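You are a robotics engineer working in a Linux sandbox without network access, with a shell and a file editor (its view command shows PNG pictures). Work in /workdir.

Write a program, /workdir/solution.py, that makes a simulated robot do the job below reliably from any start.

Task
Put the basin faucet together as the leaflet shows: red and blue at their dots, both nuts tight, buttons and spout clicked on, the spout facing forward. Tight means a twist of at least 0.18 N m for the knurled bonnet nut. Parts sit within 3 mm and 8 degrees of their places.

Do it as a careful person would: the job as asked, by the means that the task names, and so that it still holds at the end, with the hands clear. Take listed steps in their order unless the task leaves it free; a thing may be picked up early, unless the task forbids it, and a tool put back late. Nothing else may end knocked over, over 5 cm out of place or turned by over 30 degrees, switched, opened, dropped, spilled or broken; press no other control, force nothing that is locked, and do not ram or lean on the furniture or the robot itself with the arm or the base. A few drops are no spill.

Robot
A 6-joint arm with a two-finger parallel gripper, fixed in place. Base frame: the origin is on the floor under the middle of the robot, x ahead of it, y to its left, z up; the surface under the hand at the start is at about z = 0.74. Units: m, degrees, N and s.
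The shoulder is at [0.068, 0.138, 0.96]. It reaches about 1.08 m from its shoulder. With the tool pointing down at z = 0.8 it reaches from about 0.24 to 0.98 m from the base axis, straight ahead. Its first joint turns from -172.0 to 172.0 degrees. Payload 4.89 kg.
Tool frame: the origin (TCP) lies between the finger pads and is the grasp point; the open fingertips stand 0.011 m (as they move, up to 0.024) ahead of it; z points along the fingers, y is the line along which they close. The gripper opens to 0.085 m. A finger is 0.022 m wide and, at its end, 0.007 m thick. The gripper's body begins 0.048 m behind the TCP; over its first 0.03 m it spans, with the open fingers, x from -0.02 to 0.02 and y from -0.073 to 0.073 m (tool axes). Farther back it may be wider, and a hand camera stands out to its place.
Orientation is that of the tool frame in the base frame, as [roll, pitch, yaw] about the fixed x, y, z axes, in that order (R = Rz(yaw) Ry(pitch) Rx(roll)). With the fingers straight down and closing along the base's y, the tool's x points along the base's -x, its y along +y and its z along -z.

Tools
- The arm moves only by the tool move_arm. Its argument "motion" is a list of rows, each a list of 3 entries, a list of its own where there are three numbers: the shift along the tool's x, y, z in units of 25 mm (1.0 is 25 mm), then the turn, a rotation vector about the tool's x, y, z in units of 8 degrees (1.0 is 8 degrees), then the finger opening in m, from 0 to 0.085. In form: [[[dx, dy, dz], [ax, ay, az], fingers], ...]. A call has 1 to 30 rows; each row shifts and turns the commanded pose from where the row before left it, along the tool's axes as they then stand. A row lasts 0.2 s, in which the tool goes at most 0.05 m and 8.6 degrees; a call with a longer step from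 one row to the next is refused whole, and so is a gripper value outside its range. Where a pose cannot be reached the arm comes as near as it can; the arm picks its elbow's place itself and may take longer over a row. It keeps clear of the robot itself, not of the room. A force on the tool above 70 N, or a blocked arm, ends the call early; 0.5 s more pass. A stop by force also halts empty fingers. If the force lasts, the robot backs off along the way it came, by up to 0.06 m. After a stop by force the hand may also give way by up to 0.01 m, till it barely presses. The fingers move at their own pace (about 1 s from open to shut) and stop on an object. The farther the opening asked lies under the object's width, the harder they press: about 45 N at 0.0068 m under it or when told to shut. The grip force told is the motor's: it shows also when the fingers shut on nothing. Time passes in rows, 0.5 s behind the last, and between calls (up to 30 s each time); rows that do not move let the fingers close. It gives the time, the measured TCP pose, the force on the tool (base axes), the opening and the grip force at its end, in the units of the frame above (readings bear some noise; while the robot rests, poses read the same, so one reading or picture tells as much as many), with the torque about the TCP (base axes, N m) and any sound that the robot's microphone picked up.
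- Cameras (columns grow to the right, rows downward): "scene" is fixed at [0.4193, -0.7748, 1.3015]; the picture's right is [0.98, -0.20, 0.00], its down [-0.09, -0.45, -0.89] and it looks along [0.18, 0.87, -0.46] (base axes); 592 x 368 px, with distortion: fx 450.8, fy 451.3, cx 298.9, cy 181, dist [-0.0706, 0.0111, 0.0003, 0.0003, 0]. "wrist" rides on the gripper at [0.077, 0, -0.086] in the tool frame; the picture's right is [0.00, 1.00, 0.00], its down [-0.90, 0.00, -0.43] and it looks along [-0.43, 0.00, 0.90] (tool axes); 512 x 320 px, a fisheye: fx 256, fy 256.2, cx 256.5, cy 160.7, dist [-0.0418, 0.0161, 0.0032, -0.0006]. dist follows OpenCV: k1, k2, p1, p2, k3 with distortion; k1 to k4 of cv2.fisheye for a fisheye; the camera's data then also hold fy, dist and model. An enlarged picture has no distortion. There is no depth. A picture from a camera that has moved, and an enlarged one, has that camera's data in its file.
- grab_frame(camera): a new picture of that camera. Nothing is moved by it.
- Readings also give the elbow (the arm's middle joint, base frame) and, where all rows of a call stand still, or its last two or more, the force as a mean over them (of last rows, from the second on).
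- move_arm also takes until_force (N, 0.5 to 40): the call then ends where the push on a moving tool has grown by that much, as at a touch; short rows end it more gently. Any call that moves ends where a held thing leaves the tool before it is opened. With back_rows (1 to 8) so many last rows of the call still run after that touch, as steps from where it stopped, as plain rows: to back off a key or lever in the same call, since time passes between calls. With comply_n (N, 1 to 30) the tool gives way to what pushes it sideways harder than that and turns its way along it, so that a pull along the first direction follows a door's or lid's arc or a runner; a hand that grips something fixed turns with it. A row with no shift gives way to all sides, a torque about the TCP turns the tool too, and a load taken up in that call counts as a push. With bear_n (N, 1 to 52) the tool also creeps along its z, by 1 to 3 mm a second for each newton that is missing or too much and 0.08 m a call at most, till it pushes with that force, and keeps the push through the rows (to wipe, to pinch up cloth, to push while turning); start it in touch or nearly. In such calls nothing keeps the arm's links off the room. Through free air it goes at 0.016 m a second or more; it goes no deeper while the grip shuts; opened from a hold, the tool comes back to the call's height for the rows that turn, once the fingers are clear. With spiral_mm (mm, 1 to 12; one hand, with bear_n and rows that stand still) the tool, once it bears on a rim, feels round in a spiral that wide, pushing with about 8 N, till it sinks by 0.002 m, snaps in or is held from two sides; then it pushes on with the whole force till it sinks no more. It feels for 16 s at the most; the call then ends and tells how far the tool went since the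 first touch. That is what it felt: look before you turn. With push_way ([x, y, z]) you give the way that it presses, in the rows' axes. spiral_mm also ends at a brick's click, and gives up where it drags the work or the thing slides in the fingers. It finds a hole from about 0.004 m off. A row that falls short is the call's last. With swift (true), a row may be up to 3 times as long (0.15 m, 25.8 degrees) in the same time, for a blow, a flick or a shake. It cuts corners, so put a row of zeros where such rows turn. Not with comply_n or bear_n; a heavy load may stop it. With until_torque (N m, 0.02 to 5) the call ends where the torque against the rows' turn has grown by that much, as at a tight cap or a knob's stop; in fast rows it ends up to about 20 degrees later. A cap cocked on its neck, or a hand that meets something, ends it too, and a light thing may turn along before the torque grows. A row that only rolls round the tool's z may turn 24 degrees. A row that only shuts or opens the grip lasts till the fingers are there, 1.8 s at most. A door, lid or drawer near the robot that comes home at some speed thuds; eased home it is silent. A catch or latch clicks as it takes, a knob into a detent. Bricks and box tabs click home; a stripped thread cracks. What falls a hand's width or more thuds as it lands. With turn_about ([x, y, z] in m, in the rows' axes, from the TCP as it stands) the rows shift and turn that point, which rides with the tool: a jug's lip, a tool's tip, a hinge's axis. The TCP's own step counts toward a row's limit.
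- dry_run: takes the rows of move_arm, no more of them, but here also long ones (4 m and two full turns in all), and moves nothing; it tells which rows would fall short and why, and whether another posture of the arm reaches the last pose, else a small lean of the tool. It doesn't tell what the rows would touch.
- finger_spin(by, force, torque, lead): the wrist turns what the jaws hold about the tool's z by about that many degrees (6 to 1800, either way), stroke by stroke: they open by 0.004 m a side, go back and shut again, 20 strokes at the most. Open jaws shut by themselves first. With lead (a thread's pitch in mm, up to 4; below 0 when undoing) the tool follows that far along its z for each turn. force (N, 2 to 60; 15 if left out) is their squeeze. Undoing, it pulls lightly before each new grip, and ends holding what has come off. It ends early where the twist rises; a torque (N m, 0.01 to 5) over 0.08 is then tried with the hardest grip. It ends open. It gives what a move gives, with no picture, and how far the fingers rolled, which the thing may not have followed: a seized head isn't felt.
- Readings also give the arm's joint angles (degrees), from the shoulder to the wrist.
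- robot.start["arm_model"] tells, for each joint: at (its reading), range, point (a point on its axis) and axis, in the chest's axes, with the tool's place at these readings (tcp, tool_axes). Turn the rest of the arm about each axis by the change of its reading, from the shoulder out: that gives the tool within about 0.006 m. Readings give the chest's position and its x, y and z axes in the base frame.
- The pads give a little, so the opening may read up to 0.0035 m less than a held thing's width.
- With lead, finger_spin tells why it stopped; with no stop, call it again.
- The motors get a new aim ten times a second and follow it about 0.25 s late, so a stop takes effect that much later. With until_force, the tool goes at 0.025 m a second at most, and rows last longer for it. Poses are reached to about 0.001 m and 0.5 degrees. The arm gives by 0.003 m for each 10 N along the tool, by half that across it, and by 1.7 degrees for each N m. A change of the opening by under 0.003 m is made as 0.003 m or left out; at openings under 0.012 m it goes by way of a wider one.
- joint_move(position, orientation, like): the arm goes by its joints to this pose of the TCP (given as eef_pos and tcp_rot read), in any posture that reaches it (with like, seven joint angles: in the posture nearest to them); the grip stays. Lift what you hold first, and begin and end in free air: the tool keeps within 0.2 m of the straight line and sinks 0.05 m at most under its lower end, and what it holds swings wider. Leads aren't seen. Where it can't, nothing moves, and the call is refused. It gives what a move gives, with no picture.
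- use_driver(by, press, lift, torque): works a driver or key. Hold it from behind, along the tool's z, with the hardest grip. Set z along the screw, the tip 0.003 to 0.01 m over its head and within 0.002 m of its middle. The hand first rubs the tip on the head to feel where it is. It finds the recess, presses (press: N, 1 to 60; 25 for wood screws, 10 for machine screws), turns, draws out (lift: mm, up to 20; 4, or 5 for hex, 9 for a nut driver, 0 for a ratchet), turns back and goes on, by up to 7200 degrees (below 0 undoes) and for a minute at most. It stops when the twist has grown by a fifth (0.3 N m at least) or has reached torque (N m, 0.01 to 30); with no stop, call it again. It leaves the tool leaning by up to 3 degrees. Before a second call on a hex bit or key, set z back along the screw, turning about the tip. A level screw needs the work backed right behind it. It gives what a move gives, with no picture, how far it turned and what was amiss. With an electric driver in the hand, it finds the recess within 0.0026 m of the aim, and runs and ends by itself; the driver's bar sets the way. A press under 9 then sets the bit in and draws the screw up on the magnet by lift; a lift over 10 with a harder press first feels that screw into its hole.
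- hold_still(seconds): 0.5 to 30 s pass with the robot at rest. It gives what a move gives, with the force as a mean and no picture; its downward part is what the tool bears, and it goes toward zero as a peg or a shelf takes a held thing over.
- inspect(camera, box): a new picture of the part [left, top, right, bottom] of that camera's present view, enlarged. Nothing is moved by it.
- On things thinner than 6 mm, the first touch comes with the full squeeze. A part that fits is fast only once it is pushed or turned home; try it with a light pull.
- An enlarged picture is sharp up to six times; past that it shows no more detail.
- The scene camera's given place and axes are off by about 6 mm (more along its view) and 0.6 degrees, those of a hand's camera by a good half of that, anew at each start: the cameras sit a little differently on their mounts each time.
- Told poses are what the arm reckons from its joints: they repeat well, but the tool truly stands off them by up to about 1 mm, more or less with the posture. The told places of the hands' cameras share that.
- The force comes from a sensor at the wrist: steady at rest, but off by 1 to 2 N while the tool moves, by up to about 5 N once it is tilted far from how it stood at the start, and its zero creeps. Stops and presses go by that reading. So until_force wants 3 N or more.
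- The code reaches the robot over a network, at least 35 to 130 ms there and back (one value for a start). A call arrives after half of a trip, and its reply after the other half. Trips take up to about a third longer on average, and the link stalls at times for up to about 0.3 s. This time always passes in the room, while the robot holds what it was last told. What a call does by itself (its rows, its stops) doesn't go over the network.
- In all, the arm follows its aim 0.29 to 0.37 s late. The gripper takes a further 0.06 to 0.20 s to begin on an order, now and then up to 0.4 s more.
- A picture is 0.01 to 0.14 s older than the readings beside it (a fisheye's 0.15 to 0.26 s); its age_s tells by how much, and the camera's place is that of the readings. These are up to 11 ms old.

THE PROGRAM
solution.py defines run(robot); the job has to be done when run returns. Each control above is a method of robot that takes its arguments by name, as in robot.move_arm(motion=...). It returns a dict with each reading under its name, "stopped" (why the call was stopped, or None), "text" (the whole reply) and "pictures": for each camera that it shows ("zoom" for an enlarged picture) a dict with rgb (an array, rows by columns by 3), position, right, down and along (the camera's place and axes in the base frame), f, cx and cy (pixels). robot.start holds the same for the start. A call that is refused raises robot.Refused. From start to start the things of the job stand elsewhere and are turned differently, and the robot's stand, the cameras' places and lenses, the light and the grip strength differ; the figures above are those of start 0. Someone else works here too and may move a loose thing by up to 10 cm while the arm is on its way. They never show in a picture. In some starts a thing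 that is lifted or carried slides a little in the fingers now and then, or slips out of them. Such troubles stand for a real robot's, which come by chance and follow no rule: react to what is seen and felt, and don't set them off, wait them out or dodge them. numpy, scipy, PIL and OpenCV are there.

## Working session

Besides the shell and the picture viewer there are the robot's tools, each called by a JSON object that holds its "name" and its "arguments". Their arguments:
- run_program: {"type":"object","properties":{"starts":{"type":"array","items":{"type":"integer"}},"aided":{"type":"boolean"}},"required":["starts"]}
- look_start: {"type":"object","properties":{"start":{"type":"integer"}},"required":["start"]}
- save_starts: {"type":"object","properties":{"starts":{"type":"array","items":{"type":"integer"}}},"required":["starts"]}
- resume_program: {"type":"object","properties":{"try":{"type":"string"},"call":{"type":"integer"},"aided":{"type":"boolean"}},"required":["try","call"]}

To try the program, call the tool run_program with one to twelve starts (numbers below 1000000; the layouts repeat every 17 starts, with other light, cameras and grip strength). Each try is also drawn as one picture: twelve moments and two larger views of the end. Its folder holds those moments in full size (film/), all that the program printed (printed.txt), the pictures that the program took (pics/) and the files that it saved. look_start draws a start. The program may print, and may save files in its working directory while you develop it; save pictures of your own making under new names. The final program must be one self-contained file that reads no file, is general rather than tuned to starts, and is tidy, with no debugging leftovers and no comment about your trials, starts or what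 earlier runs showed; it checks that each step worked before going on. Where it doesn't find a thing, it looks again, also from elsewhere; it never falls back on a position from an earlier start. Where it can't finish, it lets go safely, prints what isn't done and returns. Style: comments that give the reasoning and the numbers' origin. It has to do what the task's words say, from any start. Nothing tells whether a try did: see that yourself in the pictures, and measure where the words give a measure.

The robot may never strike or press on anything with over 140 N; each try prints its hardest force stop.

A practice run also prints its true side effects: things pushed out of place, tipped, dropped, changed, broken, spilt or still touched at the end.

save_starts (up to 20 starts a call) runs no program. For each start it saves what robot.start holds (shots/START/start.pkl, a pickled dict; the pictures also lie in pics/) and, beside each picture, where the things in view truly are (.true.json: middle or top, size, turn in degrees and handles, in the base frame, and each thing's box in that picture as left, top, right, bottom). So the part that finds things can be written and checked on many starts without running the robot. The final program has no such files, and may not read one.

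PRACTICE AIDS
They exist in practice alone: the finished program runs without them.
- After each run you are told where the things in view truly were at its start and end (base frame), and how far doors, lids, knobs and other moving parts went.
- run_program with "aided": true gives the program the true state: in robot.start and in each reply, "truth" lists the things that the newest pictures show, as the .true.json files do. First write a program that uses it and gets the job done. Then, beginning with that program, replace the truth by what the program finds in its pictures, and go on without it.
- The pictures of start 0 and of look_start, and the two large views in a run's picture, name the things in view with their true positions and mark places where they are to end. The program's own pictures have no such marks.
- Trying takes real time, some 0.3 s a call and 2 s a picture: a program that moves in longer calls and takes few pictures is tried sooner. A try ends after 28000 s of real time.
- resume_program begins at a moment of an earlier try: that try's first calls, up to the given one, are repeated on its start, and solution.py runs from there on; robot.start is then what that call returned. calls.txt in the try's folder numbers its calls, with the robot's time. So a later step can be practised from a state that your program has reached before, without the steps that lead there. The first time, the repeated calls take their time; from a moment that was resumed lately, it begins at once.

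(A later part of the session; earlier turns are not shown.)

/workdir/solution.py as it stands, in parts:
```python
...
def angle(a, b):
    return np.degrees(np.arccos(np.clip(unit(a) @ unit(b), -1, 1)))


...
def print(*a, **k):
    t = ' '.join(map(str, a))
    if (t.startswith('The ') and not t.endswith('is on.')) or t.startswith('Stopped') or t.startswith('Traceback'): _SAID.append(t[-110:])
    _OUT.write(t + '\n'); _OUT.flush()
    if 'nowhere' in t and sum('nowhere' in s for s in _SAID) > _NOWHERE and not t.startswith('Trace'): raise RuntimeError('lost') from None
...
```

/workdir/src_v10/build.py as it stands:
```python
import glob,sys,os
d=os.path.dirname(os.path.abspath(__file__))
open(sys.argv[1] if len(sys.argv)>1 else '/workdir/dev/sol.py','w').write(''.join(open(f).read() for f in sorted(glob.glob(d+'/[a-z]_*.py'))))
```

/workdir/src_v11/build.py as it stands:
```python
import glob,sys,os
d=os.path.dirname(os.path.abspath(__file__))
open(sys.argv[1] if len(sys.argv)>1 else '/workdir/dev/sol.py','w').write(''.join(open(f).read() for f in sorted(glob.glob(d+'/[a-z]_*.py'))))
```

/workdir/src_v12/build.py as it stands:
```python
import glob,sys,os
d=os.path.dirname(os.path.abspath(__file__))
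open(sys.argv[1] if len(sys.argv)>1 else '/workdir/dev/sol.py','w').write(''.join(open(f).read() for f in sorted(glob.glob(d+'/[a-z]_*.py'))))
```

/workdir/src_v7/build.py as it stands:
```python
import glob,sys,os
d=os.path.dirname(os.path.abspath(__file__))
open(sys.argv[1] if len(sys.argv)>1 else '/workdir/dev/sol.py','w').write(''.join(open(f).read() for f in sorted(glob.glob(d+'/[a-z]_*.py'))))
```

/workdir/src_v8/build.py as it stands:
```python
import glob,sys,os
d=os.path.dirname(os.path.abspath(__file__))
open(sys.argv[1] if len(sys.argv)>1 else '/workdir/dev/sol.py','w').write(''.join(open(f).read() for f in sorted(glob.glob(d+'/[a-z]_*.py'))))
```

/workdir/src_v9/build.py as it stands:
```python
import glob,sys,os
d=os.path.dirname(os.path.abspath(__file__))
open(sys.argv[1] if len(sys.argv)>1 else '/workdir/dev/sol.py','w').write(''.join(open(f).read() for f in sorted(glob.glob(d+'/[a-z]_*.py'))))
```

{"name": "run_program", "arguments": {"starts": [371,366,373,375], "aided": true}}

```text
start 371: the program ran to its end; ended at 558 s after 237 calls; force stops 0; side effects: none; picture: runs/081_start371/film.png
truly, at the start (base frame, m): red valve cartridge middle [0.603, 0.422, 0.77], turned -66.0 degrees; chrome valve cover middle [0.566, 0.187, 0.76], turned 59.0 degrees; cross handle middle [0.59, 0.589, 0.748], turned -37.0 degrees; blue valve cartridge middle [0.58, 0.672, 0.77], turned 154.0 degrees; chrome valve cover middle [0.863, -0.025, 0.76], turned 166.0 degrees; cross handle middle [1.054, 0.109, 0.748], turned 79.0 degrees; black spout seal middle [0.823, 0.054, 0.744], turned -26.0 degrees; drain lift rod middle [0.612, 0.514, 0.793], turned -43.0 degrees; knurled bonnet nut middle [0.429, 0.396, 0.748], turned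 77.0 degrees; red index button middle [0.393, 0.527, 0.746], turned -29.0 degrees; knurled bonnet nut middle [0.857, 0.286, 0.748], turned -154.0 degrees; blue index button middle [0.817, 0.205, 0.746], turned 114.0 degrees; faucet spout middle [0.72, 0.4, 0.757], turned -96.0 degrees
truly, at the end (base frame, m): red valve cartridge middle [0.563, 0.381, 0.805], turned -37.0 degrees; chrome valve cover middle [0.566, 0.187, 0.76], turned 59.0 degrees; cross handle middle [0.59, 0.589, 0.748], turned -37.0 degrees; blue valve cartridge middle [0.723, 0.262, 0.806], turned 143.0 degrees; chrome valve cover middle [0.863, -0.025, 0.76], turned 166.0 degrees; cross handle middle [1.054, 0.109, 0.748], turned 79.0 degrees; black spout seal middle [0.823, 0.054, 0.744], turned -26.0 degrees; drain lift rod middle [0.612, 0.514, 0.793], turned -43.0 degrees; knurled bonnet nut middle [0.562, 0.381, 0.793], turned 70.0 degrees; red index button middle [0.393, 0.527, 0.746], turned -29.0 degrees; knurled bonnet nut middle [0.857, 0.286, 0.748], turned -154.0 degrees; blue index button middle [0.817, 0.205, 0.746], turned 114.0 degrees; faucet spout middle [0.72, 0.4, 0.757], turned -96.0 degrees; spout rest middle [0.673, 0.456, 0.768], turned -43.0 degrees; leaflet middle [1.021, 0.468, 0.873], turned -42.0 degrees
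The hot nut: it slipped out of the fingers.
END mounted 3 t 558.0 calls 237 pics 62 cpu 178

start 366: the program ran to its end; ended at 390 s after 193 calls; force stops 0; side effects: none; picture: runs/081_start366/film.png
truly, at the start (base frame, m): red valve cartridge middle [0.284, 0.563, 0.77], turned -164.0 degrees; chrome valve cover middle [-0.06, 0.652, 0.76], turned -138.0 degrees; cross handle middle [-0.037, 0.897, 0.748], turned 157.0 degrees; blue valve cartridge middle [0.08, 0.625, 0.77], turned 141.0 degrees; chrome valve cover middle [0.638, 0.775, 0.76], turned 37.0 degrees; cross handle middle [0.528, 0.574, 0.748], turned 142.0 degrees; black spout seal middle [0.059, 0.735, 0.744], turned -149.0 degrees; drain lift rod middle [0.05, 0.803, 0.793], turned 7.0 degrees; knurled bonnet nut middle [-0.045, 0.543, 0.748], turned 24.0 degrees; red index button middle [0.119, 0.723, 0.746], turned 32.0 degrees; knurled bonnet nut middle [0.594, 0.672, 0.748], turned -96.0 degrees; blue index button middle [0.536, 0.794, 0.746], turned 100.0 degrees; faucet spout middle [0.232, 0.804, 0.759], turned -20.0 degrees
truly, at the end (base frame, m): red valve cartridge middle [0.284, 0.563, 0.77], turned -164.0 degrees; chrome valve cover middle [-0.06, 0.652, 0.76], turned -138.0 degrees; cross handle middle [-0.037, 0.897, 0.748], turned 157.0 degrees; blue valve cartridge middle [0.08, 0.625, 0.77], turned 141.0 degrees; chrome valve cover middle [0.638, 0.775, 0.76], turned 37.0 degrees; cross handle middle [0.528, 0.574, 0.748], turned 142.0 degrees; black spout seal middle [0.059, 0.735, 0.744], turned -149.0 degrees; drain lift rod middle [0.05, 0.803, 0.793], turned 7.0 degrees; knurled bonnet nut middle [-0.042, 0.503, 0.748], turned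 42.0 degrees; knurled bonnet nut middle [0.594, 0.672, 0.748], turned -96.0 degrees; blue index button middle [0.536, 0.794, 0.746], turned 100.0 degrees; faucet spout middle [0.232, 0.804, 0.759], turned -20.0 degrees; spout rest middle [0.134, 0.813, 0.768], turned 7.0 degrees
The hot nut 1.0 0.0 -1.0 -0.0 1.0
END mounted 0 t 390.1 calls 193 pics 55 cpu 139

start 373: the program ran to its end; ended at 412 s after 200 calls; force stops 0; side effects: none; picture: runs/081_start373/film.png
truly, at the start (base frame, m): red valve cartridge middle [0.858, 0.47, 0.77], turned 137.0 degrees; chrome valve cover middle [0.343, 0.4, 0.76], turned -154.0 degrees; cross handle middle [0.186, 0.595, 0.748], turned 6.0 degrees; blue valve cartridge middle [0.559, 0.681, 0.77], turned -113.0 degrees; chrome valve cover middle [0.861, 0.185, 0.76], turned 57.0 degrees; cross handle middle [0.836, 0.405, 0.748], turned -131.0 degrees; black spout seal middle [0.74, 0.487, 0.744], turned 60.0 degrees; drain lift rod middle [0.507, 0.613, 0.793], turned -34.0 degrees; knurled bonnet nut middle [0.303, 0.561, 0.748], turned 10.0 degrees; red index button middle [0.511, 0.528, 0.746], turned -137.0 degrees; knurled bonnet nut middle [0.809, 0.26, 0.748], turned 172.0 degrees; blue index button middle [0.915, 0.406, 0.746], turned -170.0 degrees; faucet spout middle [0.61, 0.515, 0.768], turned -117.0 degrees
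truly, at the end (base frame, m): red valve cartridge middle [0.858, 0.47, 0.77], turned 137.0 degrees; chrome valve cover middle [0.343, 0.4, 0.76], turned -154.0 degrees; cross handle middle [0.186, 0.595, 0.748], turned 6.0 degrees; blue valve cartridge middle [0.559, 0.681, 0.77], turned -113.0 degrees; chrome valve cover middle [0.861, 0.185, 0.76], turned 57.0 degrees; cross handle middle [0.836, 0.405, 0.748], turned -131.0 degrees; black spout seal middle [0.74, 0.487, 0.744], turned 60.0 degrees; drain lift rod middle [0.507, 0.613, 0.793], turned -34.0 degrees; knurled bonnet nut middle [0.343, 0.562, 0.748], turned -120.0 degrees; red index button middle [0.511, 0.528, 0.746], turned -137.0 degrees; knurled bonnet nut middle [0.809, 0.26, 0.748], turned 172.0 degrees; blue index button middle [0.915, 0.406, 0.746], turned -170.0 degrees; faucet spout middle [0.61, 0.515, 0.768], turned -117.0 degrees; spout rest middle [0.577, 0.566, 0.768], turned -34.0 degrees
The hot nut 1.0 0.0 -1.0 -0.0 1.0
END mounted 0 t 411.7 calls 200 pics 57 cpu 159

start 375: the program ran to its end; ended at 392 s after 198 calls; force stops 0; side effects: none; picture: runs/081_start375/film.png
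truly, at the start (base frame, m): red valve cartridge middle [0.465, 0.527, 0.77], turned 21.0 degrees; chrome valve cover middle [0.314, 0.857, 0.76], turned 149.0 degrees; cross handle middle [0.371, 0.429, 0.748], turned -3.0 degrees; blue valve cartridge middle [0.241, 0.566, 0.77], turned -153.0 degrees; chrome valve cover middle [0.745, 0.634, 0.76], turned 161.0 degrees; cross handle middle [0.813, 0.458, 0.748], turned 50.0 degrees; black spout seal middle [0.667, 0.484, 0.744], turned -124.0 degrees; drain lift rod middle [0.404, 0.798, 0.793], turned -5.0 degrees; knurled bonnet nut middle [0.187, 0.701, 0.748], turned 145.0 degrees; red index button middle [0.403, 0.55, 0.746], turned 152.0 degrees; knurled bonnet nut middle [0.922, 0.597, 0.748], turned -37.0 degrees; blue index button middle [0.798, 0.551, 0.746], turned 16.0 degrees; faucet spout middle [0.443, 0.863, 0.758], turned 70.0 degrees
truly, at the end (base frame, m): red valve cartridge middle [0.465, 0.527, 0.77], turned 21.0 degrees; chrome valve cover middle [0.314, 0.857, 0.76], turned 149.0 degrees; cross handle middle [0.371, 0.429, 0.748], turned -3.0 degrees; blue valve cartridge middle [0.241, 0.566, 0.77], turned -153.0 degrees; chrome valve cover middle [0.745, 0.634, 0.76], turned 161.0 degrees; cross handle middle [0.813, 0.458, 0.748], turned 50.0 degrees; black spout seal middle [0.667, 0.484, 0.744], turned -124.0 degrees; drain lift rod middle [0.404, 0.798, 0.793], turned -5.0 degrees; knurled bonnet nut middle [0.192, 0.701, 0.748], turned 86.0 degrees; red index button middle [0.403, 0.55, 0.746], turned 152.0 degrees; knurled bonnet nut middle [0.922, 0.597, 0.748], turned -37.0 degrees; blue index button middle [0.798, 0.551, 0.746], turned 16.0 degrees; faucet spout middle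 [0.443, 0.863, 0.758], turned 70.0 degrees; spout rest middle [0.488, 0.79, 0.768], turned -5.0 degrees; baking soda box middle [0.076, 1.128, 0.8], turned -5.0 degrees
The hot nut 1.0 0.0 -1.0 -0.0 1.0
END mounted 0 t 391.7 calls 198 pics 56 cpu 143
```

```bash
cd /workdir && python3 src/build.py /workdir/solution.py && cp solution.py final_082.py && cp -r src src_v13 && diff final_080.py solution.py; awk 'length>120' solution.py | wc -l; grep -nE "open\(|pickle|truth|start [0-9]|trial|earlier run" solution.py; python3 -c "import solution"
```

```text
393c393,394
< # These parts have much the same outline both ways up; the rim of a small hole tells their ends apart.
---
> # These parts have much the same outline both ways up; the rim of a hole tells their ends apart.
> # The nut is so shallow that its small hole shows from both ends, so there it is the threaded one.
395c396
<              in ((NUT, 7.6, 15.4), (COVER, 7.7, 40.2), (BUTTON[RED], 3.3, 0), (BUTTON[BLUE], 3.3, 0))}
---
>              in ((NUT, 14.5, 0), (COVER, 7.7, 40.2), (BUTTON[RED], 3.3, 0), (BUTTON[BLUE], 3.3, 0))}
851c852,853
<         # A rim that is there scores over 0.7, mere reflections under 0.4; an unseen end ranks between.
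---
>         # A rim that is there scores about 0.7, mere reflections up to 0.45, or
>         # 0.35 on the nut's dull brass; an unseen end ranks between.
853c855
<                    default=0.55)
---
>                    default=0.45 if body.shape is NUT else 0.55)
0
```

{"name": "run_program", "arguments": {"starts": [378,379,380,381,382,383,384,385,386,387,388,389], "aided": false}}

```text
start 378: the program ran to its end; ended at 2534 s after 1057 calls; force stops 0; side effects: none; picture: runs/082_start378/film.png
truly, at the start (base frame, m): red valve cartridge middle [0.496, 0.501, 0.77], turned 60.0 degrees; chrome valve cover middle [0.181, 0.815, 0.76], turned 171.0 degrees; cross handle middle [0.293, 0.869, 0.748], turned -156.0 degrees; blue valve cartridge middle [0.358, 0.574, 0.77], turned -76.0 degrees; chrome valve cover middle [0.852, 0.625, 0.76], turned 35.0 degrees; cross handle middle [0.941, 0.414, 0.748], turned -77.0 degrees; black spout seal middle [0.643, 0.461, 0.744], turned 43.0 degrees; drain lift rod middle [0.525, 0.687, 0.793], turned -15.0 degrees; knurled bonnet nut middle [0.343, 0.488, 0.748], turned -1.0 degrees; red index button middle [0.46, 0.768, 0.746], turned -146.0 degrees; knurled bonnet nut middle [0.858, 0.45, 0.748], turned 89.0 degrees; blue index button middle [0.815, 0.5, 0.746], turned -84.0 degrees; faucet spout middle [0.601, 0.749, 0.76], turned 45.0 degrees
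truly, at the end (base frame, m): chrome valve cover middle [0.496, 0.596, 0.79], turned -17.0 degrees; cross handle middle [0.495, 0.597, 0.821], turned 165.0 degrees; chrome valve cover middle [0.689, 0.547, 0.79], turned 39.0 degrees; cross handle middle [0.689, 0.547, 0.821], turned -104.0 degrees; black spout seal middle [0.591, 0.566, 0.779], turned 27.0 degrees; drain lift rod middle [0.6, 0.598, 0.813], turned -44.0 degrees; red index button middle [0.496, 0.597, 0.835], turned -160.0 degrees; blue index button middle [0.689, 0.548, 0.835], turned -68.0 degrees; faucet spout middle [0.578, 0.519, 0.835], turned -15.0 degrees; spout rest middle [0.606, 0.665, 0.768], turned -15.0 degrees
The hot cartridge is on.
The cold cartridge is on.
The hot nut: it slipped out of the fingers.
The hot nut is on.
The cold nut is on.
The hot cover: the fingers did not close on it.
The hot cover: it slipped out of the fingers.
The hot cover: it slipped out of the fingers.
The hot cover: it slipped out of the fingers.
The hot cover: it slipped out of the fingers.
The hot cover is on.
The cold cover is on.
The hot handle is on.
The cold handle is on.
The hot button is on.
The cold button is on.
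The seal is on.
The spout is on.
The lift rod is on.

start 379: the program ran to its end; ended at 1901 s after 773 calls; force stops 0; side effects: none; picture: runs/082_start379/film.png
truly, at the start (base frame, m): red valve cartridge middle [0.918, 0.282, 0.77], turned -149.0 degrees; chrome valve cover middle [0.444, 0.539, 0.76], turned 67.0 degrees; cross handle middle [0.65, 0.619, 0.748], turned -123.0 degrees; blue valve cartridge middle [0.464, 0.643, 0.77], turned 105.0 degrees; chrome valve cover middle [0.907, 0.082, 0.76], turned 160.0 degrees; cross handle middle [0.785, 0.076, 0.748], turned -70.0 degrees; black spout seal middle [0.831, 0.299, 0.744], turned 72.0 degrees; drain lift rod middle [0.654, 0.474, 0.793], turned -41.0 degrees; knurled bonnet nut middle [0.424, 0.37, 0.748], turned -158.0 degrees; red index button middle [0.505, 0.45, 0.746], turned 41.0 degrees; knurled bonnet nut middle [0.957, -0.017, 0.748], turned -143.0 degrees; blue index button middle [1.101, 0.163, 0.746], turned 21.0 degrees; faucet spout middle [0.681, 0.434, 0.761], turned 172.0 degrees; spout rest middle [0.717, 0.417, 0.768], turned -41.0 degrees
truly, at the end (base frame, m): chrome valve cover middle [0.667, 0.297, 0.79], turned 25.0 degrees; cross handle middle [0.667, 0.298, 0.821], turned -129.0 degrees; chrome valve cover middle [0.824, 0.173, 0.79], turned -178.0 degrees; cross handle middle [0.824, 0.173, 0.821], turned -39.0 degrees; black spout seal middle [0.742, 0.23, 0.779], turned 67.0 degrees; drain lift rod middle [0.761, 0.256, 0.813], turned -68.0 degrees; red index button middle [0.668, 0.298, 0.835], turned 3.0 degrees; blue index button middle [0.824, 0.173, 0.835], turned 41.0 degrees; faucet spout middle [0.711, 0.193, 0.835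], turned -39.0 degrees; spout rest middle [0.717, 0.417, 0.768], turned -41.0 degrees; leaflet middle [1.026, 0.437, 0.873], turned -30.0 degrees
The hot cartridge: it slipped out of the fingers.
The hot cartridge is on.
The cold cartridge is on.
The hot nut: the fingers did not close on it.
The hot nut is on.
The cold nut: it slipped out of the fingers.
The cold nut is on.
The hot cover is on.
The cold cover is on.
The hot handle is on.
The cold handle is on.
The hot button is on.
The cold button is on.
The seal is on.
The spout is on.
The lift rod is on.

start 380: the program ran to its end; ended at 1505 s after 606 calls; force stops 0; side effects: none; picture: runs/082_start380/film.png
truly, at the start (base frame, m): red valve cartridge middle [0.282, 0.588, 0.77], turned -33.0 degrees; chrome valve cover middle [0.118, 0.458, 0.76], turned -55.0 degrees; cross handle middle [-0.105, 0.472, 0.748], turned -57.0 degrees; blue valve cartridge middle [0.093, 0.537, 0.77], turned -156.0 degrees; chrome valve cover middle [0.456, 0.506, 0.76], turned -142.0 degrees; cross handle middle [0.556, 0.827, 0.748], turned -169.0 degrees; black spout seal middle [0.291, 0.786, 0.744], turned 127.0 degrees; drain lift rod middle [0.066, 0.853, 0.793], turned -2.0 degrees; knurled bonnet nut middle [-0.016, 0.67, 0.748], turned -13.0 degrees; red index button middle [0.003, 0.778, 0.746], turned 2.0 degrees; knurled bonnet nut middle [0.589, 0.621, 0.748], turned -134.0 degrees; blue index button middle [0.498, 0.772, 0.746], turned -123.0 degrees; faucet spout middle [0.119, 0.838, 0.764], turned -3.0 degrees; spout rest middle [0.151, 0.854, 0.768], turned 1.0 degrees
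truly, at the end (base frame, m): chrome valve cover middle [0.175, 0.662, 0.79], turned -53.0 degrees; cross handle middle [0.176, 0.662, 0.821], turned -88.0 degrees; chrome valve cover middle [0.375, 0.669, 0.79], turned -140.0 degrees; cross handle middle [0.376, 0.669, 0.821], turned -178.0 degrees; black spout seal middle [0.276, 0.66, 0.779], turned 137.0 degrees; drain lift rod middle [0.275, 0.692, 0.813], turned -92.0 degrees; red index button middle [0.175, 0.662, 0.835], turned -26.0 degrees; blue index button middle [0.375, 0.669, 0.835], turned -121.0 degrees; faucet spout middle [0.278, 0.611, 0.835], turned 3.0 degrees; spout rest middle [0.151, 0.854, 0.768], turned 0.0 degrees
The hot cartridge is on.
The cold cartridge is on.
The hot nut is on.
The cold nut is on.
The hot cover is on.
The cold cover is on.
The hot handle is on.
The cold handle is on.
The hot button is on.
The cold button is on.
The seal is on.
The spout is on.
The lift rod is on.

start 381: the program ran to its end; ended at 1568 s after 604 calls; force stops 0; side effects: none; picture: runs/082_start381/film.png
truly, at the start (base frame, m): red valve cartridge middle [0.831, 0.281, 0.77], turned 151.0 degrees; chrome valve cover middle [0.167, 0.563, 0.76], turned 113.0 degrees; cross handle middle [0.395, 0.731, 0.748], turned -45.0 degrees; blue valve cartridge middle [0.413, 0.584, 0.77], turned -140.0 degrees; chrome valve cover middle [0.809, 0.16, 0.76], turned 43.0 degrees; cross handle middle [0.732, 0.469, 0.748], turned -40.0 degrees; black spout seal middle [0.881, 0.327, 0.744], turned 98.0 degrees; drain lift rod middle [0.506, 0.62, 0.793], turned -17.0 degrees; knurled bonnet nut middle [0.385, 0.523, 0.748], turned 30.0 degrees; red index button middle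 [0.463, 0.532, 0.746], turned 126.0 degrees; knurled bonnet nut middle [0.942, 0.392, 0.748], turned 57.0 degrees; blue index button middle [0.829, 0.394, 0.746], turned -141.0 degrees; faucet spout middle [0.66, 0.55, 0.753], turned -43.0 degrees
truly, at the end (base frame, m): chrome valve cover middle [0.546, 0.452, 0.79], turned 81.0 degrees; cross handle middle [0.546, 0.452, 0.821], turned -32.0 degrees; chrome valve cover middle [0.716, 0.348, 0.79], turned 72.0 degrees; cross handle middle [0.716, 0.348, 0.821], turned -32.0 degrees; black spout seal middle [0.628, 0.396, 0.779], turned 99.0 degrees; drain lift rod middle [0.644, 0.423, 0.813], turned -91.0 degrees; red index button middle [0.545, 0.453, 0.835], turned 124.0 degrees; blue index button middle [0.716, 0.348, 0.835], turned -143.0 degrees; faucet spout middle [0.602, 0.354, 0.835], turned -32.0 degrees; spout rest middle [0.586, 0.596, 0.768], turned -17.0 degrees
The hot cartridge is on.
The cold cartridge is on.
The hot nut is on.
The cold nut is on.
The hot cover is on.
The cold cover is on.
The hot handle is on.
The cold handle is on.
The hot button is on.
The cold button is on.
The seal is on.
The spout is on.
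The lift rod is on.

start 382: the program ran to its end; ended at 1624 s after 639 calls; force stops 0; side effects: none; picture: runs/082_start382/film.png
truly, at the start (base frame, m): red valve cartridge middle [0.511, 0.659, 0.77], turned -120.0 degrees; chrome valve cover middle [0.147, 0.669, 0.76], turned -174.0 degrees; cross handle middle [0.185, 0.832, 0.748], turned 28.0 degrees; blue valve cartridge middle [0.15, 0.604, 0.77], turned -75.0 degrees; chrome valve cover middle [0.609, 0.436, 0.76], turned 71.0 degrees; cross handle middle [0.73, 0.672, 0.748], turned -9.0 degrees; black spout seal middle [0.558, 0.736, 0.744], turned -165.0 degrees; drain lift rod middle [0.248, 0.743, 0.793], turned 1.0 degrees; knurled bonnet nut middle [0.127, 0.393, 0.748], turned -39.0 degrees; red index button middle [0.223, 0.506, 0.746], turned -76.0 degrees; knurled bonnet nut middle [0.68, 0.578, 0.748], turned -96.0 degrees; blue index button middle [0.635, 0.684, 0.746], turned -12.0 degrees; faucet spout middle [0.36, 0.694, 0.76], turned -78.0 degrees
truly, at the end (base frame, m): chrome valve cover middle [0.349, 0.593, 0.79], turned 157.0 degrees; cross handle middle [0.35, 0.594, 0.821], turned 1.0 degrees; chrome valve cover middle [0.549, 0.596, 0.79], turned 72.0 degrees; cross handle middle [0.55, 0.596, 0.821], turned 1.0 degrees; black spout seal middle [0.45, 0.589, 0.779], turned -162.0 degrees; drain lift rod middle [0.449, 0.622, 0.813], turned -59.0 degrees; red index button middle [0.35, 0.594, 0.835], turned -75.0 degrees; blue index button middle [0.549, 0.597, 0.835], turned -11.0 degrees; faucet spout middle [0.45, 0.54, 0.835], turned 0.0 degrees; spout rest middle [0.333, 0.745, 0.768], turned 1.0 degrees; leaflet middle [0.528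, 0.92, 0.873], turned -2.0 degrees
The hot cartridge is on.
The cold cartridge is on.
The hot nut is on.
The cold nut is on.
The hot cover is on.
The cold cover is on.
The hot handle is on.
The cold handle is on.
The hot button is on.
The cold button is on.
The seal is on.
The spout is on.
The lift rod is on.

start 383: the program ran to its end; ended at 1654 s after 652 calls; force stops 0; side effects: none; picture: runs/082_start383/film.png
truly, at the start (base frame, m): red valve cartridge middle [0.284, 0.563, 0.77], turned -164.0 degrees; chrome valve cover middle [-0.06, 0.652, 0.76], turned -138.0 degrees; cross handle middle [-0.037, 0.897, 0.748], turned 157.0 degrees; blue valve cartridge middle [0.08, 0.625, 0.77], turned 141.0 degrees; chrome valve cover middle [0.638, 0.775, 0.76], turned 37.0 degrees; cross handle middle [0.528, 0.574, 0.748], turned 142.0 degrees; black spout seal middle [0.059, 0.735, 0.744], turned -149.0 degrees; drain lift rod middle [0.05, 0.803, 0.793], turned 7.0 degrees; knurled bonnet nut middle [-0.045, 0.543, 0.748], turned 24.0 degrees; red index button middle [0.119, 0.723, 0.746], turned 32.0 degrees; knurled bonnet nut middle [0.594, 0.672, 0.748], turned -96.0 degrees; blue index button middle [0.536, 0.794, 0.746], turned 100.0 degrees; faucet spout middle [0.232, 0.804, 0.759], turned -20.0 degrees
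truly, at the end (base frame, m): chrome valve cover middle [0.167, 0.666, 0.79], turned -161.0 degrees; cross handle middle [0.167, 0.666, 0.821], turned 96.0 degrees; chrome valve cover middle [0.365, 0.69, 0.79], turned 43.0 degrees; cross handle middle [0.366, 0.69, 0.821], turned -173.0 degrees; black spout seal middle [0.267, 0.673, 0.779], turned -170.0 degrees; drain lift rod middle [0.263, 0.705, 0.813], turned -23.0 degrees; red index button middle [0.167, 0.666, 0.835], turned 39.0 degrees; blue index button middle [0.365, 0.691, 0.835], turned 106.0 degrees; faucet spout middle [0.272, 0.624, 0.835], turned 7.0 degrees; spout rest middle [0.134, 0.813, 0.768], turned 7.0 degrees
The hot cartridge is on.
The cold cartridge is on.
The hot nut is on.
The cold nut is on.
The hot cover is on.
The cold cover is on.
The hot handle is on.
The cold handle is on.
The hot button is on.
The cold button is on.
The seal is on.
The spout is on.
The lift rod is on.

start 384: the program ran to its end; ended at 1544 s after 605 calls; force stops 0; side effects: none; picture: runs/082_start384/film.png
truly, at the start (base frame, m): red valve cartridge middle [0.272, 0.477, 0.77], turned 15.0 degrees; chrome valve cover middle [-0.236, 0.678, 0.76], turned -47.0 degrees; cross handle middle [0.022, 0.417, 0.748], turned 27.0 degrees; blue valve cartridge middle [0.311, 0.58, 0.77], turned 58.0 degrees; chrome valve cover middle [0.613, 0.834, 0.76], turned 9.0 degrees; cross handle middle [0.312, 0.725, 0.748], turned -83.0 degrees; black spout seal middle [0.406, 0.494, 0.744], turned -82.0 degrees; drain lift rod middle [0.007, 0.773, 0.793], turned 15.0 degrees; knurled bonnet nut middle [-0.141, 0.582, 0.748], turned -18.0 degrees; red index button middle [0.014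, 0.589, 0.746], turned -3.0 degrees; knurled bonnet nut middle [0.598, 0.6, 0.748], turned 82.0 degrees; blue index button middle [0.45, 0.552, 0.746], turned -12.0 degrees; faucet spout middle [0.099, 0.717, 0.753], turned 98.0 degrees
truly, at the end (base frame, m): chrome valve cover middle [0.127, 0.603, 0.79], turned -66.0 degrees; cross handle middle [0.127, 0.602, 0.821], turned 13.0 degrees; chrome valve cover middle [0.324, 0.642, 0.79], turned -10.0 degrees; cross handle middle [0.324, 0.642, 0.821], turned -79.0 degrees; black spout seal middle [0.227, 0.617, 0.779], turned -96.0 degrees; drain lift rod middle [0.22, 0.648, 0.813], turned -19.0 degrees; red index button middle [0.127, 0.603, 0.835], turned -22.0 degrees; blue index button middle [0.324, 0.642, 0.835], turned 0.0 degrees; faucet spout middle [0.236, 0.569, 0.835], turned 11.0 degrees; spout rest middle [0.088, 0.794, 0.768], turned 15.0 degrees; leaflet middle [0.256, 0.995, 0.873], turned 13.0 degrees
The hot cartridge is on.
The cold cartridge is on.
The hot nut is on.
The cold nut is on.
The hot cover is on.
The cold cover is on.
The hot handle is on.
The cold handle is on.
The hot button is on.
The cold button is on.
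The seal is on.
The spout is on.
The lift rod is on.

start 385: the program ran to its end; ended at 1718 s after 686 calls; force stops 0; side effects: none; picture: runs/082_start385/film.png
truly, at the start (base frame, m): red valve cartridge middle [0.609, 0.511, 0.77], turned 6.0 degrees; chrome valve cover middle [-0.078, 0.658, 0.76], turned 100.0 degrees; cross handle middle [-0.147, 0.559, 0.748], turned 92.0 degrees; blue valve cartridge middle [0.039, 0.677, 0.77], turned 106.0 degrees; chrome valve cover middle [0.756, 0.693, 0.76], turned 6.0 degrees; cross handle middle [0.607, 0.712, 0.748], turned 70.0 degrees; black spout seal middle [0.459, 0.855, 0.744], turned 80.0 degrees; drain lift rod middle [0.084, 0.846, 0.793], turned -3.0 degrees; knurled bonnet nut middle [0.121, 0.611, 0.748], turned 59.0 degrees; red index button middle [0.088, 0.767, 0.746], turned 1.0 degrees; knurled bonnet nut middle [0.546, 0.578, 0.748], turned 132.0 degrees; blue index button middle [0.491, 0.772, 0.746], turned -138.0 degrees; faucet spout middle [0.062, 0.936, 0.753], turned -109.0 degrees
truly, at the end (base frame, m): chrome valve cover middle [0.241, 0.686, 0.79], turned 72.0 degrees; cross handle middle [0.24, 0.686, 0.821], turned 92.0 degrees; chrome valve cover middle [0.441, 0.694, 0.79], turned 8.0 degrees; cross handle middle [0.441, 0.694, 0.821], turned 92.0 degrees; black spout seal middle [0.341, 0.684, 0.779], turned 78.0 degrees; drain lift rod middle [0.34, 0.718, 0.813], turned -28.0 degrees; red index button middle [0.241, 0.685, 0.835], turned -30.0 degrees; blue index button middle [0.441, 0.694, 0.835], turned -136.0 degrees; faucet spout middle [0.342, 0.635, 0.835], turned 2.0 degrees; spout rest middle [0.168, 0.842, 0.768], turned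 -2.0 degrees
The hot cartridge is on.
The cold cartridge is on.
The hot nut is on.
The cold nut: the fingers did not close on it.
The cold nut is on.
The hot cover is on.
The cold cover is on.
The hot handle is on.
The cold handle is on.
The hot button is on.
The cold button is on.
The seal is on.
The spout is on.
The lift rod is on.

start 386: the program ran to its end; ended at 1691 s after 649 calls; force stops 0; side effects: none; picture: runs/082_start386/film.png
truly, at the start (base frame, m): red valve cartridge middle [0.531, 0.654, 0.77], turned -174.0 degrees; chrome valve cover middle [0.048, 0.485, 0.76], turned -62.0 degrees; cross handle middle [0.073, 0.617, 0.748], turned 165.0 degrees; blue valve cartridge middle [0.194, 0.549, 0.77], turned -105.0 degrees; chrome valve cover middle [0.63, 0.69, 0.76], turned -134.0 degrees; cross handle middle [0.723, 0.678, 0.748], turned -143.0 degrees; black spout seal middle [0.645, 0.388, 0.744], turned -7.0 degrees; drain lift rod middle [0.216, 0.714, 0.793], turned 7.0 degrees; knurled bonnet nut middle [0.188, 0.435, 0.748], turned -150.0 degrees; red index button middle [0.198, 0.491, 0.746], turned 149.0 degrees; knurled bonnet nut middle [0.808, 0.546, 0.748], turned 164.0 degrees; blue index button middle [0.643, 0.535, 0.746], turned -4.0 degrees; faucet spout middle [0.262, 0.666, 0.796], turned 30.0 degrees; spout rest middle [0.301, 0.723, 0.768], turned 6.0 degrees
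truly, at the end (base frame, m): chrome valve cover middle [0.33, 0.545, 0.79], turned -101.0 degrees; cross handle middle [0.33, 0.546, 0.821], turned 173.0 degrees; chrome valve cover middle [0.528, 0.517, 0.79], turned -143.0 degrees; cross handle middle [0.528, 0.518, 0.821], turned -96.0 degrees; black spout seal middle [0.429, 0.526, 0.779], turned 13.0 degrees; drain lift rod middle [0.432, 0.557, 0.813], turned -37.0 degrees; red index button middle [0.33, 0.546, 0.835], turned 142.0 degrees; blue index button middle [0.529, 0.518, 0.835], turned -12.0 degrees; faucet spout middle [0.421, 0.478, 0.835], turned -8.0 degrees; spout rest middle [0.301, 0.723, 0.768], turned 6.0 degrees; leaflet middle [0.545, 0.898, 0.873], turned -7.0 degrees
The hot cartridge is on.
The cold cartridge is on.
The hot nut is on.
The cold nut is on.
The hot cover is on.
The cold cover is on.
The hot handle is on.
The cold handle is on.
The hot button is on.
The cold button is on.
The seal is on.
The spout is on.
The lift rod is on.

start 387: the program ran to its end; ended at 1987 s after 806 calls; force stops 0; side effects: none; picture: runs/082_start387/film.png
truly, at the start (base frame, m): red valve cartridge middle [0.557, 0.372, 0.77], turned 71.0 degrees; chrome valve cover middle [-0.058, 0.61, 0.76], turned 91.0 degrees; cross handle middle [0.064, 0.765, 0.748], turned -97.0 degrees; blue valve cartridge middle [0.358, 0.405, 0.77], turned 134.0 degrees; chrome valve cover middle [0.835, 0.579, 0.76], turned 167.0 degrees; cross handle middle [0.702, 0.246, 0.748], turned 64.0 degrees; black spout seal middle [0.789, 0.475, 0.744], turned -74.0 degrees; drain lift rod middle [0.243, 0.66, 0.793], turned -4.0 degrees; knurled bonnet nut middle [0.224, 0.361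, 0.748], turned -160.0 degrees; red index button middle [0.274, 0.75, 0.746], turned 11.0 degrees; knurled bonnet nut middle [0.72, 0.384, 0.748], turned 125.0 degrees; blue index button middle [0.587, 0.643, 0.746], turned 132.0 degrees; faucet spout middle [0.341, 0.678, 0.776], turned 158.0 degrees; spout rest middle [0.327, 0.654, 0.768], turned -4.0 degrees
truly, at the end (base frame, m): chrome valve cover middle [0.306, 0.524, 0.79], turned 49.0 degrees; cross handle middle [0.305, 0.523, 0.821], turned -101.0 degrees; chrome valve cover middle [0.503, 0.485, 0.79], turned -12.0 degrees; cross handle middle [0.503, 0.485, 0.821], turned 80.0 degrees; black spout seal middle [0.403, 0.499, 0.779], turned -22.0 degrees; drain lift rod middle [0.41, 0.532, 0.813], turned -102.0 degrees; red index button middle [0.305, 0.524, 0.835], turned -38.0 degrees; blue index button middle [0.502, 0.485, 0.835], turned 150.0 degrees; faucet spout middle [0.394, 0.451, 0.835], turned -10.0 degrees; spout rest middle [0.327, 0.653, 0.768], turned -4.0 degrees
The hot cartridge is on.
The cold cartridge is on.
The hot nut is on.
The cold nut is on.
The hot cover is on.
The cold cover: it slipped out of the fingers.
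The cold cover is on.
The hot handle is on.
The cold handle is on.
The hot button: it slipped out of the fingers.
The hot button is on.
The cold button is on.
The seal: it can't be made out in the fingers.
The seal: it slipped out of the fingers.
The seal is on.
The spout is on.
The lift rod is on.

start 388: the program ran to its end; ended at 1615 s after 638 calls; force stops 0; side effects: none; picture: runs/082_start388/film.png
truly, at the start (base frame, m): red valve cartridge middle [0.603, 0.422, 0.77], turned -66.0 degrees; chrome valve cover middle [0.566, 0.187, 0.76], turned 59.0 degrees; cross handle middle [0.59, 0.589, 0.748], turned -37.0 degrees; blue valve cartridge middle [0.58, 0.672, 0.77], turned 154.0 degrees; chrome valve cover middle [0.863, -0.025, 0.76], turned 166.0 degrees; cross handle middle [1.054, 0.109, 0.748], turned 79.0 degrees; black spout seal middle [0.823, 0.054, 0.744], turned -26.0 degrees; drain lift rod middle [0.612, 0.514, 0.793], turned -43.0 degrees; knurled bonnet nut middle [0.429, 0.396, 0.748], turned 77.0 degrees; red index button middle [0.393, 0.527, 0.746], turned -29.0 degrees; knurled bonnet nut middle [0.857, 0.286, 0.748], turned -154.0 degrees; blue index button middle [0.817, 0.205, 0.746], turned 114.0 degrees; faucet spout middle [0.72, 0.4, 0.757], turned -96.0 degrees; spout rest middle [0.673, 0.456, 0.768], turned -43.0 degrees
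truly, at the end (base frame, m): chrome valve cover middle [0.562, 0.38, 0.79], turned 82.0 degrees; cross handle middle [0.562, 0.381, 0.821], turned -37.0 degrees; chrome valve cover middle [0.723, 0.262, 0.79], turned -171.0 degrees; cross handle middle [0.723, 0.262, 0.821], turned 144.0 degrees; black spout seal middle [0.639, 0.317, 0.779], turned -3.0 degrees; drain lift rod middle [0.659, 0.343, 0.813], turned -126.0 degrees; red index button middle [0.563, 0.381, 0.835], turned -36.0 degrees; blue index button middle [0.723, 0.262, 0.835], turned 107.0 degrees; faucet spout middle [0.61, 0.277, 0.835], turned -36.0 degrees; spout rest middle [0.673, 0.456, 0.768], turned -43.0 degrees
The hot cartridge is on.
The cold cartridge is on.
The hot nut is on.
The cold nut is on.
The hot cover is on.
The cold cover is on.
The hot handle is on.
The cold handle is on.
The hot button is on.
The cold button is on.
The seal is on.
The spout is on.
The lift rod is on.

start 389: the program ran to its end; ended at 1586 s after 616 calls; force stops 0; side effects: none; picture: runs/082_start389/film.png
truly, at the start (base frame, m): red valve cartridge middle [0.937, 0.239, 0.77], turned -41.0 degrees; chrome valve cover middle [0.397, 0.398, 0.76], turned 50.0 degrees; cross handle middle [0.408, 0.585, 0.748], turned 15.0 degrees; blue valve cartridge middle [0.307, 0.604, 0.77], turned 16.0 degrees; chrome valve cover middle [0.883, 0.317, 0.76], turned 110.0 degrees; cross handle middle [0.692, 0.089, 0.748], turned -167.0 degrees; black spout seal middle [0.5, 0.563, 0.744], turned -119.0 degrees; drain lift rod middle [0.603, 0.511, 0.793], turned -36.0 degrees; knurled bonnet nut middle [0.377, 0.276, 0.748], turned -81.0 degrees; red index button middle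 [0.488, 0.436, 0.746], turned -101.0 degrees; knurled bonnet nut middle [0.872, 0.075, 0.748], turned 150.0 degrees; blue index button middle [0.87, 0.252, 0.746], turned 47.0 degrees; faucet spout middle [0.696, 0.57, 0.758], turned 16.0 degrees; spout rest middle [0.671, 0.461, 0.768], turned -36.0 degrees
truly, at the end (base frame, m): chrome valve cover middle [0.586, 0.329, 0.79], turned 41.0 degrees; cross handle middle [0.586, 0.33, 0.821], turned -38.0 degrees; chrome valve cover middle [0.741, 0.203, 0.79], turned 101.0 degrees; cross handle middle [0.741, 0.204, 0.821], turned -128.0 degrees; black spout seal middle [0.66, 0.262, 0.779], turned -127.0 degrees; drain lift rod middle [0.682, 0.288, 0.813], turned -99.0 degrees; red index button middle [0.586, 0.329, 0.835], turned -111.0 degrees; blue index button middle [0.742, 0.203, 0.835], turned 38.0 degrees; faucet spout middle [0.629, 0.224, 0.835], turned -39.0 degrees; spout rest middle [0.671, 0.461, 0.768], turned -36.0 degrees
The hot cartridge is on.
The cold cartridge is on.
The hot nut is on.
The cold nut is on.
The hot cover is on.
The cold cover is on.
The hot handle is on.
The cold handle is on.
The hot button is on.
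The cold button is on.
The seal is on.
The spout is on.
The lift rod is on.
```

```bash
cd /workdir && cmp solution.py final_082.py && cmp solution.py runs/082_start389/solution.py && echo "solution.py is the version that ran" && grep -c "slipped" runs/082_*/printed.txt | tr '\n' ' ' && echo && (grep -lE "No click|Stopped" runs/082_*/printed.txt || echo "no missing click, no stop") && python3 - <<'EOF'
import numpy as np
# hot cover, cold cover, hot handle, cold handle, red button, blue button, seal, rod, spout (xy in mm); yaws: handles, spout
D={378:([496,596,689,547,495,597,689,547,496,597,689,548,591,566,600,598,578,519],[165,-104,-15]),
379:([667,297,824,173,667,298,824,173,668,298,824,173,742,230,761,256,711,193],[-129,-39,-39]),
380:([175,662,375,669,176,662,376,669,175,662,375,669,276,660,275,692,278,611],[-88,-178,3]),
381:([546,452,716,348,546,452,716,348,545,453,716,348,628,396,644,423,602,354],[-32,-32,-32]),
382:([349,593,549,596,350,594,550,596,350,594,549,597,450,589,449,622,450,540],[1,1,0]),
383:([167,666,365,690,167,666,366,690,167,666,365,691,267,673,263,705,272,624],[96,-173,7]),
384:([127,603,324,642,127,602,324,642,127,603,324,642,227,617,220,648,236,569],[13,-79,11]),
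385:([241,686,441,694,240,686,441,694,241,685,441,694,341,684,340,718,342,635],[92,92,2]),
386:([330,545,528,517,330,546,528,518,330,546,529,518,429,526,432,557,421,478],[173,-96,-8]),
387:([306,524,503,485,305,523,503,485,305,524,502,485,403,499,410,532,394,451],[-101,80,-10]),
388:([562,380,723,262,562,381,723,262,563,381,723,262,639,317,659,343,610,277],[-37,144,-36]),
389:([586,329,741,203,586,330,741,204,586,329,742,203,660,262,682,288,629,224],[-38,-128,-39])}
N=np.array([-100,100]*3+[-6j,27j,-54.5j])
for s,(p,y) in D.items():
    z=np.array(p[::2])+1j*np.array(p[1::2]); u=(z[1:6:2]-z[0:6:2]).mean(); u/=abs(u); a=np.degrees(np.angle(u))
    e=abs((z-z[:6].mean())/u-N)
    print(s,'worst offset %.1f mm'%e.max(),'handles',[round((h-a+45)%90-45,1) for h in y[:2]],'spout',round(y[2]-a,1))
EOF
```

```text
solution.py is the version that ran
runs/082_start378/printed.txt:5 runs/082_start379/printed.txt:2 runs/082_start380/printed.txt:0 runs/082_start381/printed.txt:0 runs/082_start382/printed.txt:0 runs/082_start383/printed.txt:0 runs/082_start384/printed.txt:0 runs/082_start385/printed.txt:0 runs/082_start386/printed.txt:0 runs/082_start387/printed.txt:3 runs/082_start388/printed.txt:0 runs/082_start389/printed.txt:0 
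no missing click, no stop
378 worst offset 1.0 mm handles [np.float64(-0.7), np.float64(0.3)] spout -0.7
379 worst offset 1.5 mm handles [np.float64(-0.5), np.float64(-0.5)] spout -0.5
380 worst offset 0.8 mm handles [np.float64(-0.0), np.float64(-0.0)] spout 1.0
381 worst offset 1.0 mm handles [np.float64(-0.5), np.float64(-0.5)] spout -0.5
382 worst offset 0.8 mm handles [np.float64(0.2), np.float64(0.2)] spout -0.8
383 worst offset 0.8 mm handles [np.float64(-1.0), np.float64(0.0)] spout 0.0
384 worst offset 0.9 mm handles [np.float64(1.7), np.float64(-0.3)] spout -0.3
385 worst offset 1.2 mm handles [np.float64(-0.4), np.float64(-0.4)] spout -0.4
386 worst offset 1.7 mm handles [np.float64(1.0), np.float64(2.0)] spout 0.0
387 worst offset 1.4 mm handles [np.float64(0.1), np.float64(1.1)] spout 1.1
388 worst offset 0.8 mm handles [np.float64(-0.6), np.float64(0.4)] spout 0.4
389 worst offset 1.5 mm handles [np.float64(1.0), np.float64(1.0)] spout 0.0
```

View /workdir/runs/082_start378/film.png

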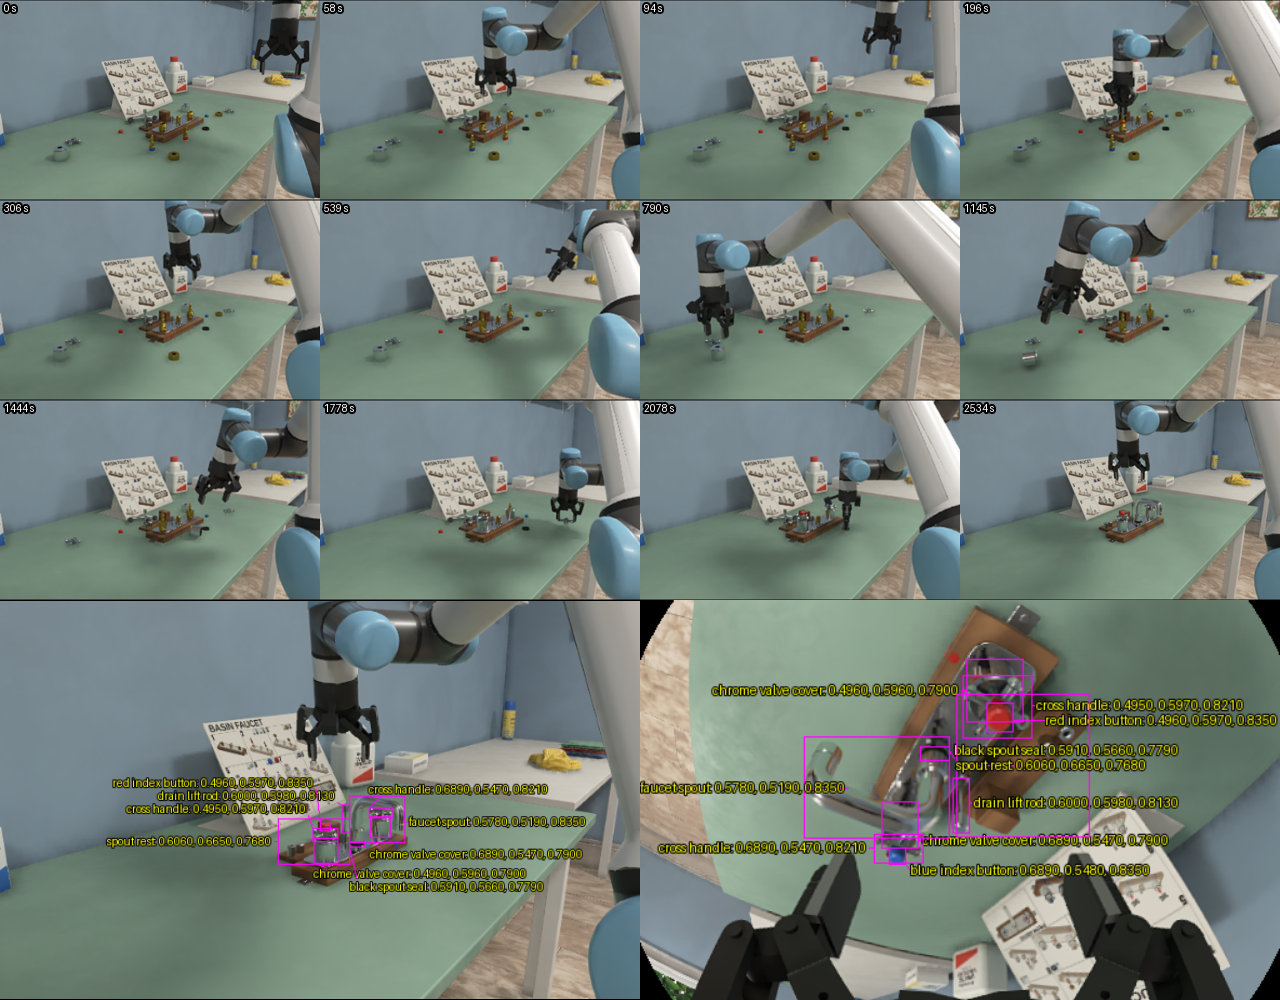

